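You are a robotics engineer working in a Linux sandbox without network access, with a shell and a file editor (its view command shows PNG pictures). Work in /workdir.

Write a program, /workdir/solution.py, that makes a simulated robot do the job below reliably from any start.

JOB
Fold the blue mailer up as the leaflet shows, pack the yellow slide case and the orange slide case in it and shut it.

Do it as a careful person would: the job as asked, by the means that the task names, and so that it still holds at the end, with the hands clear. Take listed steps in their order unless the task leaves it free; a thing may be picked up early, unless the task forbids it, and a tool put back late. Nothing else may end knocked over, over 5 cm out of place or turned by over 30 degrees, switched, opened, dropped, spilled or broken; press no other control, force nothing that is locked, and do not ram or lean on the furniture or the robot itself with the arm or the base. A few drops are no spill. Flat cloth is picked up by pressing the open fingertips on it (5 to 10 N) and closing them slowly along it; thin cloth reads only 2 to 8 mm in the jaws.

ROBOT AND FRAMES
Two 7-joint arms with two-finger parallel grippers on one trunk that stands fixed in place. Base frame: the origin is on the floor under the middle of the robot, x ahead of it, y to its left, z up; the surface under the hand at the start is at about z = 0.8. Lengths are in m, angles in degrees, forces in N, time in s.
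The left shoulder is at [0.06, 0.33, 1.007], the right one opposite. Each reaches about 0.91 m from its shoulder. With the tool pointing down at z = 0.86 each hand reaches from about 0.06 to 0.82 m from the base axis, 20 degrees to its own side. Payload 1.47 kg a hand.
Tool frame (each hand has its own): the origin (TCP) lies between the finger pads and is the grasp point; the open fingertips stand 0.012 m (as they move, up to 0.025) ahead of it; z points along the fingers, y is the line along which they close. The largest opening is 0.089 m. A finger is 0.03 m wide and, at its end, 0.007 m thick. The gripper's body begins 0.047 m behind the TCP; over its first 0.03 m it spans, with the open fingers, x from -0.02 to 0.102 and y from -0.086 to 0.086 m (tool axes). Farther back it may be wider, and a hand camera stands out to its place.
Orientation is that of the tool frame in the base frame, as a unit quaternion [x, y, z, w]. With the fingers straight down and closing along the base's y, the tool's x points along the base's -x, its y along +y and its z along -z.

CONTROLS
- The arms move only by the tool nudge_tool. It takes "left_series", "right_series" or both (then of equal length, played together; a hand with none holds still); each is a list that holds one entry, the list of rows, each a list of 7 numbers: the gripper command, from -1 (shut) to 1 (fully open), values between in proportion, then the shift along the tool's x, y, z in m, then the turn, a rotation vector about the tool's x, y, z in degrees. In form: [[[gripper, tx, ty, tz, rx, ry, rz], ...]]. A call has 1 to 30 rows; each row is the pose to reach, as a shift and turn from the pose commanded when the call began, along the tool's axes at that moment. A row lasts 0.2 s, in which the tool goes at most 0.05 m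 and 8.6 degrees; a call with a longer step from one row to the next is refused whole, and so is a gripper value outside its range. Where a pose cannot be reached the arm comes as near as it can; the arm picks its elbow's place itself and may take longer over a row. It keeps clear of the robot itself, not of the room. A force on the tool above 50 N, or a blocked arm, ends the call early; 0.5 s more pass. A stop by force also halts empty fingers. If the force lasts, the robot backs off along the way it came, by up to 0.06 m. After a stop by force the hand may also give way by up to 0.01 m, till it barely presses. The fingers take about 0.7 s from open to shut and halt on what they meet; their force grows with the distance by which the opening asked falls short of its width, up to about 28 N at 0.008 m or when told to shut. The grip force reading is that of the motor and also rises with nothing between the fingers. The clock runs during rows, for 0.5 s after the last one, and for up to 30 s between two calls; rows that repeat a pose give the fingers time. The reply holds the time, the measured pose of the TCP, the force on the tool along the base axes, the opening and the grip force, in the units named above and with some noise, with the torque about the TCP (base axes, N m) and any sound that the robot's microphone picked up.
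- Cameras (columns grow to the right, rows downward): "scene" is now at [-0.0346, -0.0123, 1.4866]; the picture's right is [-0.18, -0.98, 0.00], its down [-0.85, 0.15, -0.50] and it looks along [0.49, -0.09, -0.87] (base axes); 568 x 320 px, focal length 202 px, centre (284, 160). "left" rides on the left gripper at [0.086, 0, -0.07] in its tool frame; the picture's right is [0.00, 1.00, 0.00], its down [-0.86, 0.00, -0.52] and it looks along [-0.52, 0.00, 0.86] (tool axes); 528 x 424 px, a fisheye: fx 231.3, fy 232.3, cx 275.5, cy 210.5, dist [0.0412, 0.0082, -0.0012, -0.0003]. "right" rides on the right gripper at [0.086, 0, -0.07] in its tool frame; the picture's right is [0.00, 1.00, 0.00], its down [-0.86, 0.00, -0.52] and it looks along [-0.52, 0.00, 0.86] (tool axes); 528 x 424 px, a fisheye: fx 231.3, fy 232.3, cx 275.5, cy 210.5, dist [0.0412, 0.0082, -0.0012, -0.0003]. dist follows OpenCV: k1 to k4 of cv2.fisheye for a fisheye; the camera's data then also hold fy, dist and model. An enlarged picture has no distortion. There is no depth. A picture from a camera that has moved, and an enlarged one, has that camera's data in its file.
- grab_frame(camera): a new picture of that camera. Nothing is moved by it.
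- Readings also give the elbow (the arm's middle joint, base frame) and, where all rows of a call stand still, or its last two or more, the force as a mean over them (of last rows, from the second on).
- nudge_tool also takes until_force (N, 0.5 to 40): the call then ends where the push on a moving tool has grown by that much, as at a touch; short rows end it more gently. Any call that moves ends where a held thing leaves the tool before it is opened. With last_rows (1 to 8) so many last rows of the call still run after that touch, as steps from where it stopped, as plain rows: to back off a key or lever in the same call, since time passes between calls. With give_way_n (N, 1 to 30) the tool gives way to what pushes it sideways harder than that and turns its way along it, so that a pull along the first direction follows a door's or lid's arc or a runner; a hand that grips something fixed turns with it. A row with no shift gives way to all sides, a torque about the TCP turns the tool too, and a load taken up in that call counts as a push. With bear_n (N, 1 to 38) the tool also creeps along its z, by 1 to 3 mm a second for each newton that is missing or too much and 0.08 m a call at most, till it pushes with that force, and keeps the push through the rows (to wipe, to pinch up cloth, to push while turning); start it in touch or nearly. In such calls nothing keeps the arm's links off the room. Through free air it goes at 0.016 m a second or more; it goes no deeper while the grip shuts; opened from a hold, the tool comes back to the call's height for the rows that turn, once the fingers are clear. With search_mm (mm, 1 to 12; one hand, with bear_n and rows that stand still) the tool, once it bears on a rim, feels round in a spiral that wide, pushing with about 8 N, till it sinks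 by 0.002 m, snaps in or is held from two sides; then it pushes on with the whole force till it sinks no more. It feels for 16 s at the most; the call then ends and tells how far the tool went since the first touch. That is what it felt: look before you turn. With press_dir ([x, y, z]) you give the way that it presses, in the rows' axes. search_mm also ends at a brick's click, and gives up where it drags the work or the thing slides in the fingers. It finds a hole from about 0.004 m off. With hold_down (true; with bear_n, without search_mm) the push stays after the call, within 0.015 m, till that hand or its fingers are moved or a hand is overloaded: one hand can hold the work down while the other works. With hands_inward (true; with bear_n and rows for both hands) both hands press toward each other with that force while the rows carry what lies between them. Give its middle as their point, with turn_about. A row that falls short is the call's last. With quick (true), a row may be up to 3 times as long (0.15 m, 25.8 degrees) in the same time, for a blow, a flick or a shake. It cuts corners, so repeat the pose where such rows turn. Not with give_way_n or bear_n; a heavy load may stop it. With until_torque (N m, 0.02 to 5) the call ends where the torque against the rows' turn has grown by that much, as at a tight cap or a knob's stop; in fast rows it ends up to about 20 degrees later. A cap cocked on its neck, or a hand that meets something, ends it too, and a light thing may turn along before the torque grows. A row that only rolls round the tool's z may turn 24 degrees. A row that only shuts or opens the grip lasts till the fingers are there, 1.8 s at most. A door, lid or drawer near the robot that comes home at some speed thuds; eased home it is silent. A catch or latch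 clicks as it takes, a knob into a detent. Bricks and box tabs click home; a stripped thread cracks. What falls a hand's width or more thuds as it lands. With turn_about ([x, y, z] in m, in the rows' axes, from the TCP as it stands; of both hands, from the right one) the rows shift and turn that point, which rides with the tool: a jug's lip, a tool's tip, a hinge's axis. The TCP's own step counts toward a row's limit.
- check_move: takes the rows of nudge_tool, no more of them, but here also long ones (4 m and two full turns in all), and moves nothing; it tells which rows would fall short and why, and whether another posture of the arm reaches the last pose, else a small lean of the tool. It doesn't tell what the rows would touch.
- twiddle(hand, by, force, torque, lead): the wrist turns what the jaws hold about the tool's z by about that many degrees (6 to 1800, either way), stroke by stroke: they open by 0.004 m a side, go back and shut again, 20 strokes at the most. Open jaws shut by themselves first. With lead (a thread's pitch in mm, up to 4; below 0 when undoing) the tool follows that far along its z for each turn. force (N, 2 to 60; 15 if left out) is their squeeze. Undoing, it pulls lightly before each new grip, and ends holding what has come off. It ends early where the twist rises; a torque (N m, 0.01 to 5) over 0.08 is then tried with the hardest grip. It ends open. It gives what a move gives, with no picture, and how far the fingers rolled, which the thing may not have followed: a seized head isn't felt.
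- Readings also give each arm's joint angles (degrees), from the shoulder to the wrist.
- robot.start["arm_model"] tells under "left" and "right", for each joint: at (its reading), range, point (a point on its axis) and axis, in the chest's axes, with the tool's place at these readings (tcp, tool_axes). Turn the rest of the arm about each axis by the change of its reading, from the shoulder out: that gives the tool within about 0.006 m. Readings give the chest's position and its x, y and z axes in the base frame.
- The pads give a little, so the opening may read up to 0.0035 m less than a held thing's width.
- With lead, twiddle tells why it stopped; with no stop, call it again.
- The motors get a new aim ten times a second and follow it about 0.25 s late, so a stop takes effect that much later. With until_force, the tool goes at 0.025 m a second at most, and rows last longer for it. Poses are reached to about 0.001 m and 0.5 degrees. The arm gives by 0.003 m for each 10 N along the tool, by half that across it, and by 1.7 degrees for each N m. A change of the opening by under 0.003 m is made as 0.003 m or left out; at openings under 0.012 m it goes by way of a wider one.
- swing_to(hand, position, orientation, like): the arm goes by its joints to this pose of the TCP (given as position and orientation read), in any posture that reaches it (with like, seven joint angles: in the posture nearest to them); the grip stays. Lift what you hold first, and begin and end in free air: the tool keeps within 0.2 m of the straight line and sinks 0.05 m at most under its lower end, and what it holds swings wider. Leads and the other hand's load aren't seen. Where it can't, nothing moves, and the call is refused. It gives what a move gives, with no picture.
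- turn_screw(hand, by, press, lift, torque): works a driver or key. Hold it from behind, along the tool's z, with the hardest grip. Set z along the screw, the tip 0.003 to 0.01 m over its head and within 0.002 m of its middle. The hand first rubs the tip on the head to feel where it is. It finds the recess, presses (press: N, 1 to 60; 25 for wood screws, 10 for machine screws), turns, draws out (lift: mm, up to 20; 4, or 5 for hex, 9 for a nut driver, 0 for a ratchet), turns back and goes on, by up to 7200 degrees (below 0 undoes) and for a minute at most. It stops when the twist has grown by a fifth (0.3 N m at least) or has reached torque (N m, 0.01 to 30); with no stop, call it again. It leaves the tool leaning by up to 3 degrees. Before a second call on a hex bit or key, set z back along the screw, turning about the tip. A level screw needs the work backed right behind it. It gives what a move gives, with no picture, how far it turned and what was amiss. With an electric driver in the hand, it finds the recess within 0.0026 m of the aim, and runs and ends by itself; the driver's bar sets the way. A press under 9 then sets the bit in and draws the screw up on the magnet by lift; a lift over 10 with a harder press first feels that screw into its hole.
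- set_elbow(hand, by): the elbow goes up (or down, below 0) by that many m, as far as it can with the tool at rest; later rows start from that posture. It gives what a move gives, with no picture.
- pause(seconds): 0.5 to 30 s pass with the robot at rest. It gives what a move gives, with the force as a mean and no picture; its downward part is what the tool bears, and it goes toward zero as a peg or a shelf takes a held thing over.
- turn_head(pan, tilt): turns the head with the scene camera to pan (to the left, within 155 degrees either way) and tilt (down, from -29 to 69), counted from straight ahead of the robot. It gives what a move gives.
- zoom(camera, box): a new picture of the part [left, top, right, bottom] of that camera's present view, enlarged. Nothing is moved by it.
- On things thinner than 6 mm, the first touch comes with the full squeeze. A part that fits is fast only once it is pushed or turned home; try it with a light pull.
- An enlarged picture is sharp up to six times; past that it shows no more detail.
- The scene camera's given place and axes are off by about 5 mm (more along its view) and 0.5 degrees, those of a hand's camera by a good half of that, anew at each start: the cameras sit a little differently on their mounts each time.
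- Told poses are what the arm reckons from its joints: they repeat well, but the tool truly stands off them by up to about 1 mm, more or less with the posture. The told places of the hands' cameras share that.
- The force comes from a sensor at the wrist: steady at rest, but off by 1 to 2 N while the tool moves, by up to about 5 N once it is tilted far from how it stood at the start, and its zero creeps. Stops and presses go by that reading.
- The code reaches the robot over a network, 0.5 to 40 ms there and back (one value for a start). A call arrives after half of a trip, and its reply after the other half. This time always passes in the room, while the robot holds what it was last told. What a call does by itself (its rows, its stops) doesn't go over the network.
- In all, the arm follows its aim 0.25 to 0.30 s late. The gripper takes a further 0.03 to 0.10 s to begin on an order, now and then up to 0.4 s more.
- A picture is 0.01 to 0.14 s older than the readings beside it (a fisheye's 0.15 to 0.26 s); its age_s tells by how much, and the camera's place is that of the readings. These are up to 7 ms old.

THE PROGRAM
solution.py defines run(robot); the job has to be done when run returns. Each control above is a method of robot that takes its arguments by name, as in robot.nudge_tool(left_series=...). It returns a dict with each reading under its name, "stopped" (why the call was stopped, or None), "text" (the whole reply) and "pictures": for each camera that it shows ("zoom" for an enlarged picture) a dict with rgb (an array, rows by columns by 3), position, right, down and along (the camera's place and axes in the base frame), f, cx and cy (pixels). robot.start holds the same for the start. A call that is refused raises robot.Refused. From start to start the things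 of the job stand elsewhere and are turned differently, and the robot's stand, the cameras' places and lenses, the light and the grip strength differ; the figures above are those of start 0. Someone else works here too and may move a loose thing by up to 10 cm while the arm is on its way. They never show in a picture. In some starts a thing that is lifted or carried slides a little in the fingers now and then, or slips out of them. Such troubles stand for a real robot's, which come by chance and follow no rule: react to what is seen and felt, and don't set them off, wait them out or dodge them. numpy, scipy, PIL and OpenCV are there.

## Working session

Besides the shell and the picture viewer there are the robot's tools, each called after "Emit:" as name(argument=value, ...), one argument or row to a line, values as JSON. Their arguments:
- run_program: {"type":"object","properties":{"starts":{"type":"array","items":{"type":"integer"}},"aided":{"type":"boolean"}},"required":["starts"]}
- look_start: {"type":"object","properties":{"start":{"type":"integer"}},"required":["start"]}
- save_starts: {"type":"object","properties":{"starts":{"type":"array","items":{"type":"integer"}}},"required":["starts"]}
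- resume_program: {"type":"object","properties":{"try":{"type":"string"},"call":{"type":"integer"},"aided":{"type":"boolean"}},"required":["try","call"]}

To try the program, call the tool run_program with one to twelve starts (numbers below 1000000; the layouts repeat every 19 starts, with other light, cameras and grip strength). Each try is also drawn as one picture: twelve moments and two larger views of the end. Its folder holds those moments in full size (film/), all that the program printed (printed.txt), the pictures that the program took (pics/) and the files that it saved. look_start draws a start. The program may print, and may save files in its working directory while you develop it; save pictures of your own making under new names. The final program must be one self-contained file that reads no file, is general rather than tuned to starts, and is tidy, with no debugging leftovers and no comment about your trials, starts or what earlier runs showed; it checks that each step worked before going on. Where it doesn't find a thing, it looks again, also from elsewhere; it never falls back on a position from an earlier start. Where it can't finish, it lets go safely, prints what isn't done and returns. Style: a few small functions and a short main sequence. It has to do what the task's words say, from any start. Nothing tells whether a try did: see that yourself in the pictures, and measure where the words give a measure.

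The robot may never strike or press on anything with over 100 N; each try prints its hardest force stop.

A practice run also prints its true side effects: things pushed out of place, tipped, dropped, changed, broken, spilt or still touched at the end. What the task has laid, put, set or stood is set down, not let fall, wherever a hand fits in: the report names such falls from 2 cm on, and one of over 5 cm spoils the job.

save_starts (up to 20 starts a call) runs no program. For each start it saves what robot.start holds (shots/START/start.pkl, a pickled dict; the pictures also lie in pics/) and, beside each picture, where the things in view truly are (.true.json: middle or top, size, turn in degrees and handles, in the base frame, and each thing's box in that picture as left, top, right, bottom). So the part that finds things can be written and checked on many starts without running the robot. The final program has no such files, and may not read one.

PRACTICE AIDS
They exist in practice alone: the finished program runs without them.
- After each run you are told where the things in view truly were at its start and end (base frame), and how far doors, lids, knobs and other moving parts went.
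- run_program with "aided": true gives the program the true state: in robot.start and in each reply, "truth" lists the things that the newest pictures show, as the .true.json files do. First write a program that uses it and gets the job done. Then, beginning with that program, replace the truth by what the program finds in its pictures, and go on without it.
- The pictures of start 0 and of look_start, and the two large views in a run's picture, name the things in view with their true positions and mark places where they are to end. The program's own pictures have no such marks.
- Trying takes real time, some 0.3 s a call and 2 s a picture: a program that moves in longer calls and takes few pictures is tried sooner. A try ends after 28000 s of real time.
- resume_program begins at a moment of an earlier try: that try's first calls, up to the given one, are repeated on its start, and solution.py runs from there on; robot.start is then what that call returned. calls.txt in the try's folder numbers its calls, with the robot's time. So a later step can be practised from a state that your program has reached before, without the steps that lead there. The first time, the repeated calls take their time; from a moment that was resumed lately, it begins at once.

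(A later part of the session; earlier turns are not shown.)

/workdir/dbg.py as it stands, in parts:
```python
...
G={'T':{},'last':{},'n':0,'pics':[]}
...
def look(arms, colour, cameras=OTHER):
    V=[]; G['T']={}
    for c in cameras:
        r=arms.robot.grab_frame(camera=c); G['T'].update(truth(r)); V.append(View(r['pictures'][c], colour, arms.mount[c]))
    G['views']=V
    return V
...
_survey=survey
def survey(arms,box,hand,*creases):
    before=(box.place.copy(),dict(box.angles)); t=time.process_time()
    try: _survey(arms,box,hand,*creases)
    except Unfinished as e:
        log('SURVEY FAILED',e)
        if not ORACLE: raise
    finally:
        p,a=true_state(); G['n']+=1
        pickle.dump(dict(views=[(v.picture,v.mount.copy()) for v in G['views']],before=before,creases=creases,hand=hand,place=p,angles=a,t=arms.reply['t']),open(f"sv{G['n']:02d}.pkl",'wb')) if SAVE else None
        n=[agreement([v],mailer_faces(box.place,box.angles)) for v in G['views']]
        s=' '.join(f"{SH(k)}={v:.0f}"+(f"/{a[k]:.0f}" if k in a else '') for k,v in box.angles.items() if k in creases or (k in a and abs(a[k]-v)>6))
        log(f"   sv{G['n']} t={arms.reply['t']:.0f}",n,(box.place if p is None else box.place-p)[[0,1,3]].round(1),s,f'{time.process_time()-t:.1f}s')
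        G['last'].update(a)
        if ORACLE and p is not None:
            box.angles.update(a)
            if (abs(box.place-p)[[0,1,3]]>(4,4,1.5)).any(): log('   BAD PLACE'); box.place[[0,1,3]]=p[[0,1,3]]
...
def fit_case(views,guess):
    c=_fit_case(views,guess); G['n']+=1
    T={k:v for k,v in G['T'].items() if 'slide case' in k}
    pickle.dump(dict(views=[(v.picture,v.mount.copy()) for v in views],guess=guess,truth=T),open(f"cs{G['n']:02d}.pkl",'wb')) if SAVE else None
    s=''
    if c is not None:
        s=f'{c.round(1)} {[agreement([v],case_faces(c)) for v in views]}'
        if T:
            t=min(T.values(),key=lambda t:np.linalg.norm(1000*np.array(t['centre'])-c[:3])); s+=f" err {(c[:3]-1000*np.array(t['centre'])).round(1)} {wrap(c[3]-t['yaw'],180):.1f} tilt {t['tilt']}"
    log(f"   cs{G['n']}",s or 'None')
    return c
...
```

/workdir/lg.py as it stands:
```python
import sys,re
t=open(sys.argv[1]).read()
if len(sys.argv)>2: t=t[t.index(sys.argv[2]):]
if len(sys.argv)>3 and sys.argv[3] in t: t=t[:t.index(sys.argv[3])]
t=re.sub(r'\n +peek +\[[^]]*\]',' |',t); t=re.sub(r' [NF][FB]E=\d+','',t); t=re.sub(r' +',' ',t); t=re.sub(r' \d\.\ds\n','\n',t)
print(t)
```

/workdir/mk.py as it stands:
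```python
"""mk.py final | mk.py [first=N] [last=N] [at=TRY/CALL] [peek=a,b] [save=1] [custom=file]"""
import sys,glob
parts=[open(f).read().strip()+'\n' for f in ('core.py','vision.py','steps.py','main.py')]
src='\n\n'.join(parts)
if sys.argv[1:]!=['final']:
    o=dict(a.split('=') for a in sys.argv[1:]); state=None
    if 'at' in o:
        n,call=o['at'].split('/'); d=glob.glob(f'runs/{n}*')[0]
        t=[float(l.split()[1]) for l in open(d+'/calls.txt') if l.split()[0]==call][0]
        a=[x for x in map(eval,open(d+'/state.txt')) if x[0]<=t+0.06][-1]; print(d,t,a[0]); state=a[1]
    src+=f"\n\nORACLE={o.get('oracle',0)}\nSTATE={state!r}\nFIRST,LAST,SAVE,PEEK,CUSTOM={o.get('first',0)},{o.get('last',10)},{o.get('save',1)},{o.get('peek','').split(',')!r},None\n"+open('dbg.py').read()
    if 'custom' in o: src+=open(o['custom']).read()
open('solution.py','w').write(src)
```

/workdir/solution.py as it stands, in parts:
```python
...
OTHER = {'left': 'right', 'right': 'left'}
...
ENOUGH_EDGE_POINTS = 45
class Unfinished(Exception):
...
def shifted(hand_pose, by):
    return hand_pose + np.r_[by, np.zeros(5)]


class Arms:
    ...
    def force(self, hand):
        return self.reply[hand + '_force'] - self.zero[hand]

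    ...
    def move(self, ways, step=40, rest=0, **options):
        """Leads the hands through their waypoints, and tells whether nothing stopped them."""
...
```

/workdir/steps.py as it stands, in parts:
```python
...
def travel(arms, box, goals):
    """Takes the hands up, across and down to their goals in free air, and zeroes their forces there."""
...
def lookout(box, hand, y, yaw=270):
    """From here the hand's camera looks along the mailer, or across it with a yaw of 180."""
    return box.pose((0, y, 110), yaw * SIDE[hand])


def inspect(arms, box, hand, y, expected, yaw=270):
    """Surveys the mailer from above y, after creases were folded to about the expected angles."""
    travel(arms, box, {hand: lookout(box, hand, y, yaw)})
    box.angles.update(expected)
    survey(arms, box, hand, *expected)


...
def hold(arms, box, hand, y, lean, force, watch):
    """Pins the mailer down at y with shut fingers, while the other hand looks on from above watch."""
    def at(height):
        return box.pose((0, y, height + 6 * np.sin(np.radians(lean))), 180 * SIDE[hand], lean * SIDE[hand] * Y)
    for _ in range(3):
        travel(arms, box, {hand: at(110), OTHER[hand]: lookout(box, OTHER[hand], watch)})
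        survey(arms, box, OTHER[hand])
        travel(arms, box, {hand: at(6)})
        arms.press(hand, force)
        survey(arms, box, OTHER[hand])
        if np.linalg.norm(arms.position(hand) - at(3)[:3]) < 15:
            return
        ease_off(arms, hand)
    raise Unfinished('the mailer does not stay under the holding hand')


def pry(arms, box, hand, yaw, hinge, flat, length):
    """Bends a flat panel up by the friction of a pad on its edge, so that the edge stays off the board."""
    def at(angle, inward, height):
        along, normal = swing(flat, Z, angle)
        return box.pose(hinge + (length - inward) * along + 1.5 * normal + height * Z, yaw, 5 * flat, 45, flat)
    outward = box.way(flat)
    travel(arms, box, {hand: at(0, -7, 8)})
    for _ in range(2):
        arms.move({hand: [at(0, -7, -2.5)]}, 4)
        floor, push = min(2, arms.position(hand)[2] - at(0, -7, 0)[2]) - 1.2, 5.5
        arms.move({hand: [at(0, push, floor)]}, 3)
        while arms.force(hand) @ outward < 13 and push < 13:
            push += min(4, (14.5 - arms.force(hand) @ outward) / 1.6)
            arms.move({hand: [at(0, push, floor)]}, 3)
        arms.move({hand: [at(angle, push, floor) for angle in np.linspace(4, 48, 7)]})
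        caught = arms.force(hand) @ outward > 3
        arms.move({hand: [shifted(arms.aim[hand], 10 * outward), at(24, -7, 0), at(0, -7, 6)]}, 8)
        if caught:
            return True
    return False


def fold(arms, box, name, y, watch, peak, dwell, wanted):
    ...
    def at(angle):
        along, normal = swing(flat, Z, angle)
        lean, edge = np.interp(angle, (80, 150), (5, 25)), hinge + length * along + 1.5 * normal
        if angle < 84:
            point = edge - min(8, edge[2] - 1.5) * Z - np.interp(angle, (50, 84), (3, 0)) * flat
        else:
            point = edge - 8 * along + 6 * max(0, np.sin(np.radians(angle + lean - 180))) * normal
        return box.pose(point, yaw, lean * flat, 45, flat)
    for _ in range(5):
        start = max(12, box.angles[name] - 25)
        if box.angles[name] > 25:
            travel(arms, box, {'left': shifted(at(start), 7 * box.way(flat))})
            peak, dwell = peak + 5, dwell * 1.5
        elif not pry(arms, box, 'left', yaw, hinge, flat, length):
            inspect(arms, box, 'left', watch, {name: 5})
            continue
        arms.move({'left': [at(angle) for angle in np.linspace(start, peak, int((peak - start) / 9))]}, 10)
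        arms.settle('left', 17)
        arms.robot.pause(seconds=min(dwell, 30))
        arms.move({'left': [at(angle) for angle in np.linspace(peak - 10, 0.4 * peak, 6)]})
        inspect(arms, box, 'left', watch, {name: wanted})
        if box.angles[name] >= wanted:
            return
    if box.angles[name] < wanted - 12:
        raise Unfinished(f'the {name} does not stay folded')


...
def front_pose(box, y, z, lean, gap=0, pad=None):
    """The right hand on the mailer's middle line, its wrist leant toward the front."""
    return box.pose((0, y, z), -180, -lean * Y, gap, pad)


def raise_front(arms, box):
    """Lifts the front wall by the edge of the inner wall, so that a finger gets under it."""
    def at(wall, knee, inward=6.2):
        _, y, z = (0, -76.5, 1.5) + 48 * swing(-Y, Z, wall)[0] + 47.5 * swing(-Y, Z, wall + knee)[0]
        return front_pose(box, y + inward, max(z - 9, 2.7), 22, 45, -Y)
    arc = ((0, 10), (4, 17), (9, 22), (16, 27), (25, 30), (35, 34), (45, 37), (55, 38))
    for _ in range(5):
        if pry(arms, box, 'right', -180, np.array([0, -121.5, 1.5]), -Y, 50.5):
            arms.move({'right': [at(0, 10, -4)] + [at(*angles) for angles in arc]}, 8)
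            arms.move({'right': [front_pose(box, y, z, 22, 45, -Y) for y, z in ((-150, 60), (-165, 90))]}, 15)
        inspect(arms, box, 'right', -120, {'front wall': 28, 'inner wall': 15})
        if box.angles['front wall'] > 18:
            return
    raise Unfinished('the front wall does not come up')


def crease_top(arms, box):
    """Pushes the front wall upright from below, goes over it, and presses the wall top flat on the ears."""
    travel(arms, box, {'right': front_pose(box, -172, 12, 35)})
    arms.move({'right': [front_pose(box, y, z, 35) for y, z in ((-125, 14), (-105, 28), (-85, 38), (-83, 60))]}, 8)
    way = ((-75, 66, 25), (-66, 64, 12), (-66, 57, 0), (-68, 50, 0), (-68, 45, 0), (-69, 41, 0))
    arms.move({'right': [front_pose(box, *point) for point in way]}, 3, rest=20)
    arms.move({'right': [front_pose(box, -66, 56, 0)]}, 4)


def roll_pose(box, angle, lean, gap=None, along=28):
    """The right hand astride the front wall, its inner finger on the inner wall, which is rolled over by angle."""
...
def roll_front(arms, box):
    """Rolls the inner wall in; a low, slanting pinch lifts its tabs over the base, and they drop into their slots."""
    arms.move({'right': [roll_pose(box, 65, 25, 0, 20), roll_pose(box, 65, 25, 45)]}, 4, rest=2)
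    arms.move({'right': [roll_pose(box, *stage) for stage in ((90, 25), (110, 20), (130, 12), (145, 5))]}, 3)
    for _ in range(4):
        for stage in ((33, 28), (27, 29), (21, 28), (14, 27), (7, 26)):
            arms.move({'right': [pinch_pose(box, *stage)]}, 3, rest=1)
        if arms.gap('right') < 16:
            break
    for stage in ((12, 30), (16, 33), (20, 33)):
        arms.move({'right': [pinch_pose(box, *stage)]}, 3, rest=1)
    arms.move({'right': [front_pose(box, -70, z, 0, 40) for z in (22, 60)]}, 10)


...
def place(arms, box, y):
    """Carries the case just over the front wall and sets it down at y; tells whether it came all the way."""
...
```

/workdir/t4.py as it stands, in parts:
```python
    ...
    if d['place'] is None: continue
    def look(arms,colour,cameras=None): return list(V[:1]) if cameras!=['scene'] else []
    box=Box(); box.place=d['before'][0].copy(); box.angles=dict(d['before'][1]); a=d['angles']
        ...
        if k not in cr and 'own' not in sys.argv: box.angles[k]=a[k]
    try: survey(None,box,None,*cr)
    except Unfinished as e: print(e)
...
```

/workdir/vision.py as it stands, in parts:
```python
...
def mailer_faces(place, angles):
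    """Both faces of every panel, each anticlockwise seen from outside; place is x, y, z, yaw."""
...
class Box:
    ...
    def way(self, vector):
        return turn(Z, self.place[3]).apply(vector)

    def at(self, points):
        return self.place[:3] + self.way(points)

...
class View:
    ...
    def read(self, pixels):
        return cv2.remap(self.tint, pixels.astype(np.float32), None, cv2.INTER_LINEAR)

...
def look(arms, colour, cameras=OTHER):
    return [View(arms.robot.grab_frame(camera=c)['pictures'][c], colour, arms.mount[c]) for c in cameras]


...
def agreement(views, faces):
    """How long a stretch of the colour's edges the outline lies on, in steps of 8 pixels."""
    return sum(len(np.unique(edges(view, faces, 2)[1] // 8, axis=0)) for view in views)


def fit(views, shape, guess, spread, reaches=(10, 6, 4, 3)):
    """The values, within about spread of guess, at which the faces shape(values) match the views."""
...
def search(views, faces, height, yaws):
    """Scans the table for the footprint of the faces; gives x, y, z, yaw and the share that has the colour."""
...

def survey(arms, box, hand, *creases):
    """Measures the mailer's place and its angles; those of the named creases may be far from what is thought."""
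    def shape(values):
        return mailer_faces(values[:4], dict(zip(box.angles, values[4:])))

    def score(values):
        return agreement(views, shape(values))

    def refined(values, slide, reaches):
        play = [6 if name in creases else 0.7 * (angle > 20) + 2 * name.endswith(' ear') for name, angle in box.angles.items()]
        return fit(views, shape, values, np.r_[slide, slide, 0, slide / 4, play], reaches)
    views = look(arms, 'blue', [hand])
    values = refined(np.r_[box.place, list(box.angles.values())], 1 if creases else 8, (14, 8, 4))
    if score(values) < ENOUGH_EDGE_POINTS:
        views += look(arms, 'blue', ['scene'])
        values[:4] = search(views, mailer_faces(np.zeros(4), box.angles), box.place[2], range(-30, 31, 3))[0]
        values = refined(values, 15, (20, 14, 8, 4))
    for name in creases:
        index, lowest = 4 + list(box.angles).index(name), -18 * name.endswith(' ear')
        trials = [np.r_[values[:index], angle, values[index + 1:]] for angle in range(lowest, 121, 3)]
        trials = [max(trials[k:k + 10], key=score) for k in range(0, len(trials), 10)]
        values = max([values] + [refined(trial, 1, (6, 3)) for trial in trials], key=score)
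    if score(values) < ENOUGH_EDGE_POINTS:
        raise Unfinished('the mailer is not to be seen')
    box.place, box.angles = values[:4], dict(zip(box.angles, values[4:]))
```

View /workdir/pics/a.png

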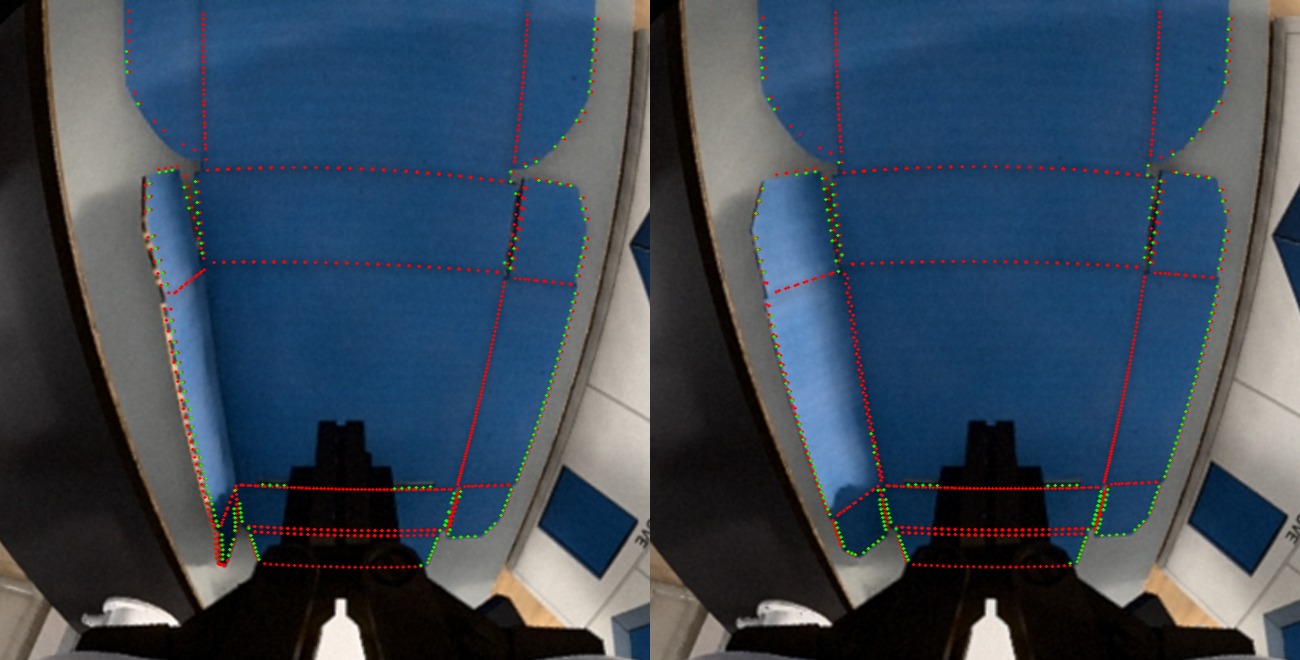

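```bash
cd /workdir
python - <<'EOF'
import re
v=open('vision.py').read()
i=v.index('def survey(')
v=v[:i]+'''def survey(arms, box, views, *creases):
    """Measures the mailer's place and its angles; those of the named creases may be far from what is thought."""
    def shape(values):
        return mailer_faces(values[:4], dict(zip(box.angles, values[4:])))

    def score(values):
        return agreement(views, shape(values)) / len(views)

    def refined(values, slide, reaches):
        play = [12 if name in creases else 0.7 * (angle > 20) for name, angle in box.angles.items()]
        return fit(views, shape, values, np.r_[slide, slide, 0, slide / 4, play], reaches)
    values = refined(np.r_[box.place, list(box.angles.values())], 2 if creases else 8, (14, 8, 4))
    if score(values) < ENOUGH_EDGE_POINTS:
        faces = mailer_faces(np.zeros(4), box.angles)
        values[:4] = search(views + look(arms, 'blue', ['scene']), faces, box.place[2], range(-30, 31, 3))[0]
        values = refined(values, 15, (20, 14, 8, 4))
    for name in creases:
        index = 4 + list(box.angles).index(name)
        trials = [np.r_[values[:index], angle, values[index + 1:]] for angle in range(-18, 121, 3)]
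        values = max([values] + trials, key=lambda trial: score(trial) - abs(trial[index] - box.angles[name]) / 15)
    values = refined(values, 2, (6, 3))
    if score(values) < ENOUGH_EDGE_POINTS:
        raise Unfinished('the mailer is not to be seen')
    box.place, box.angles = values[:4], dict(zip(box.angles, values[4:]))
'''
open('vision.py','w').write(v)
s=open('steps.py').read()
s=s.replace('''    """Surveys the mailer from above y, after creases were folded to about the expected angles."""
    travel(arms, box, {hand: lookout(box, hand, y, yaw)})
    box.angles.update(expected)
    survey(arms, box, hand, *expected)
''','''    """Surveys the mailer from two places above y, after creases were folded to about the expected angles."""
    views = []
    for aside in (0, 70):
        travel(arms, box, {hand: shifted(lookout(box, hand, y, yaw), aside * box.way(X if yaw == 270 else -Y))})
        views += look(arms, 'blue', [hand])
    box.angles.update(expected)
    survey(arms, box, views, *expected)
''')
s=s.replace("survey(arms, box, OTHER[hand])","survey(arms, box, look(arms, 'blue', [OTHER[hand]]))")
s=s.replace('''        caught = arms.force(hand) @ outward > 3
        arms.move({hand: [shifted(arms.aim[hand], 10 * outward), at(24, -7, 0), at(0, -7, 6)]}, 8)
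        if caught:
            return True
    return False
''','''        caught = arms.force(hand) @ outward > 3
        arms.move({hand: [shifted(arms.aim[hand], 10 * outward), at(24, -7, 0), at(0, -7, 6)]}, 8)
        if caught:
            return
''')
s=s.replace('''            point = edge - min(8, edge[2] - 1.5) * Z - np.interp(angle, (50, 84), (3, 0)) * flat
''','''            margin = np.interp(angle, (50, 84), (5, 0))
            point = edge - min(8 + margin, edge[2] - 1) * Z - margin * flat
''')
s=s.replace('''    for _ in range(5):
        start = max(12, box.angles[name] - 25)''','''    for _ in range(7):
        start = max(12, box.angles[name] - 25)''')
s=s.replace('''        elif not pry(arms, box, 'left', yaw, hinge, flat, length):
            inspect(arms, box, 'left', watch, {name: 5})
            continue
''','''        else:
            pry(arms, box, 'left', yaw, hinge, flat, length)
''')
s=s.replace('''        arms.robot.pause(seconds=min(dwell, 30))
        arms.move({'left': [at(angle) for angle in np.linspace(peak - 10, 0.4 * peak, 6)]})
        inspect(arms, box, 'left', watch, {name: wanted})
''','''        bent = np.linalg.norm(arms.force('left')) > 1.8
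        arms.robot.pause(seconds=min(dwell, 30) if bent else 0.5)
        arms.move({'left': [at(angle) for angle in np.linspace(peak - 10, 0.4 * peak, 6)]})
        inspect(arms, box, 'left', watch, {name: wanted + 5 if bent else 15})
''')
s=s.replace('''        if pry(arms, box, 'right', -180, np.array([0, -121.5, 1.5]), -Y, 50.5):
            arms.move({'right': [at(0, 10, -4)] + [at(*angles) for angles in arc]}, 8)
            arms.move({'right': [front_pose(box, y, z, 22, 45, -Y) for y, z in ((-150, 60), (-165, 90))]}, 15)
''','''        pry(arms, box, 'right', -180, np.array([0, -121.5, 1.5]), -Y, 50.5)
        arms.move({'right': [at(0, 10, -4)] + [at(*angles) for angles in arc]}, 8)
        arms.move({'right': [front_pose(box, y, z, 22, 45, -Y) for y, z in ((-150, 60), (-165, 90))]}, 15)
''')
s=s.replace('''    arms.move({'right': [front_pose(box, -66, 56, 0)]}, 4)
''','')
s=s.replace('''    arms.move({'right': [roll_pose(box, 65, 25, 0, 20), roll_pose(box, 65, 25, 45)]}, 4, rest=2)
''','''    astride = ((80, 0, 0, 9), (80, 0, 64, 14), (80, 25, 64, 22))
    arms.move({'right': [roll_pose(box, *stage) for stage in astride]}, 4, rest=2)
''')
open('steps.py','w').write(s)
d=open('dbg.py').read()
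d=d.replace('''    V=[]; G['T']={}
''','''    V=[]
    if arms.reply['t']-G.get('tt',-9)>4: G['T']={}
    G['tt']=arms.reply['t']
''')
d=d.replace("def survey(arms,box,hand,*creases):","def survey(arms,box,views,*creases):").replace("_survey(arms,box,hand,*creases)","_survey(arms,box,views,*creases)")
d=d.replace("for v in G['views']],before=before,creases=creases,hand=hand,","for v in views],before=before,creases=creases,").replace("for v in G['views']]\n        s=","for v in views]\n        s=")
open('dbg.py','w').write(d)
t=open('t4.py').read()
t=t.replace("def look(arms,colour,cameras=None): return list(V[:1]) if cameras!=['scene'] else []","def look(arms,colour,cameras=None): return []").replace("survey(None,box,None,*cr)","survey(None,box,V,*cr)")
open('t4.py','w').write(t)
EOF
grep -n "views" dbg.py | cut -c1-150; python mk.py oracle=1 peek=crease_top,roll_front && python -m pyflakes solution.py 2>/dev/null | head; for r in 033_start6; do python lg.py runs/$r/log.txt "== fold the wings" "== raise" | grep -E "fold|settle|sv" | cut -c1-150; done
```

```text
22:    G['views']=V
31:def survey(arms,box,views,*creases):
33:    try: _survey(arms,box,views,*creases)
39:        pickle.dump(dict(views=[(v.picture,v.mount.copy()) for v in views],before=before,creases=creases,place=p,angles=a,t=arms.reply['t']),open(f
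40:        n=[agreement([v],mailer_faces(box.place,box.angles)) for v in views]
48:def fit_case(views,guess):
49:    c=_fit_case(views,guess); G['n']+=1
51:    pickle.dump(dict(views=[(v.picture,v.mount.copy()) for v in views],guess=guess,truth=T),open(f"cs{G['n']:02d}.pkl",'wb')) if SAVE else None
54:        s=f'{c.round(1)} {[agreement([v],case_faces(c)) for v in views]}'
== fold the wings and the tuck 291.6
 sv12 t=300 [112] [-0.6 -0.2 -0.1]
 sv13 t=309 [112] [-0.2 -0.5 -0.1]
 324.9 fold l e=0.2,0.2,1.2 F=-2.2,-0.3,4.6 g=46.0/1 
 325.7 settle l e=0.9,0.5,1.5 F=-2.1,1.7,4.3 g=46.0/1 
 333.9 fold l e=-0.9,-0.2,-0.7 F=-0.3,-0.1,-0.2 g=45.2/0 
 sv14 t=337 [151] [-1.1 -0.9 0.3] NW=109/102
 354.5 fold l e=1.6,-0.2,2.2 F=2.6,-0.1,4.1 g=45.6/1 
 355.3 settle l e=2.1,-0.4,2.3 F=2.6,-0.1,4.2 g=45.6/0 
 363.6 fold l e=-0.6,-0.2,-0.6 F=0.0,0.1,-0.2 g=44.9/0 
 sv15 t=366 [148] [-0.2 -1.1 0.2] FW=109/101
 382.3 fold l e=-0.8,0.7,-0.1 F=-0.3,3.2,1.0 g=46.0/2 
 385.1 fold l e=-0.1,-0.1,-1.2 F=-0.3,-0.4,-0.2 g=45.2/0 
 sv16 t=390 [118] [-0.4 -3.7 0.1] TUC=42/45
```

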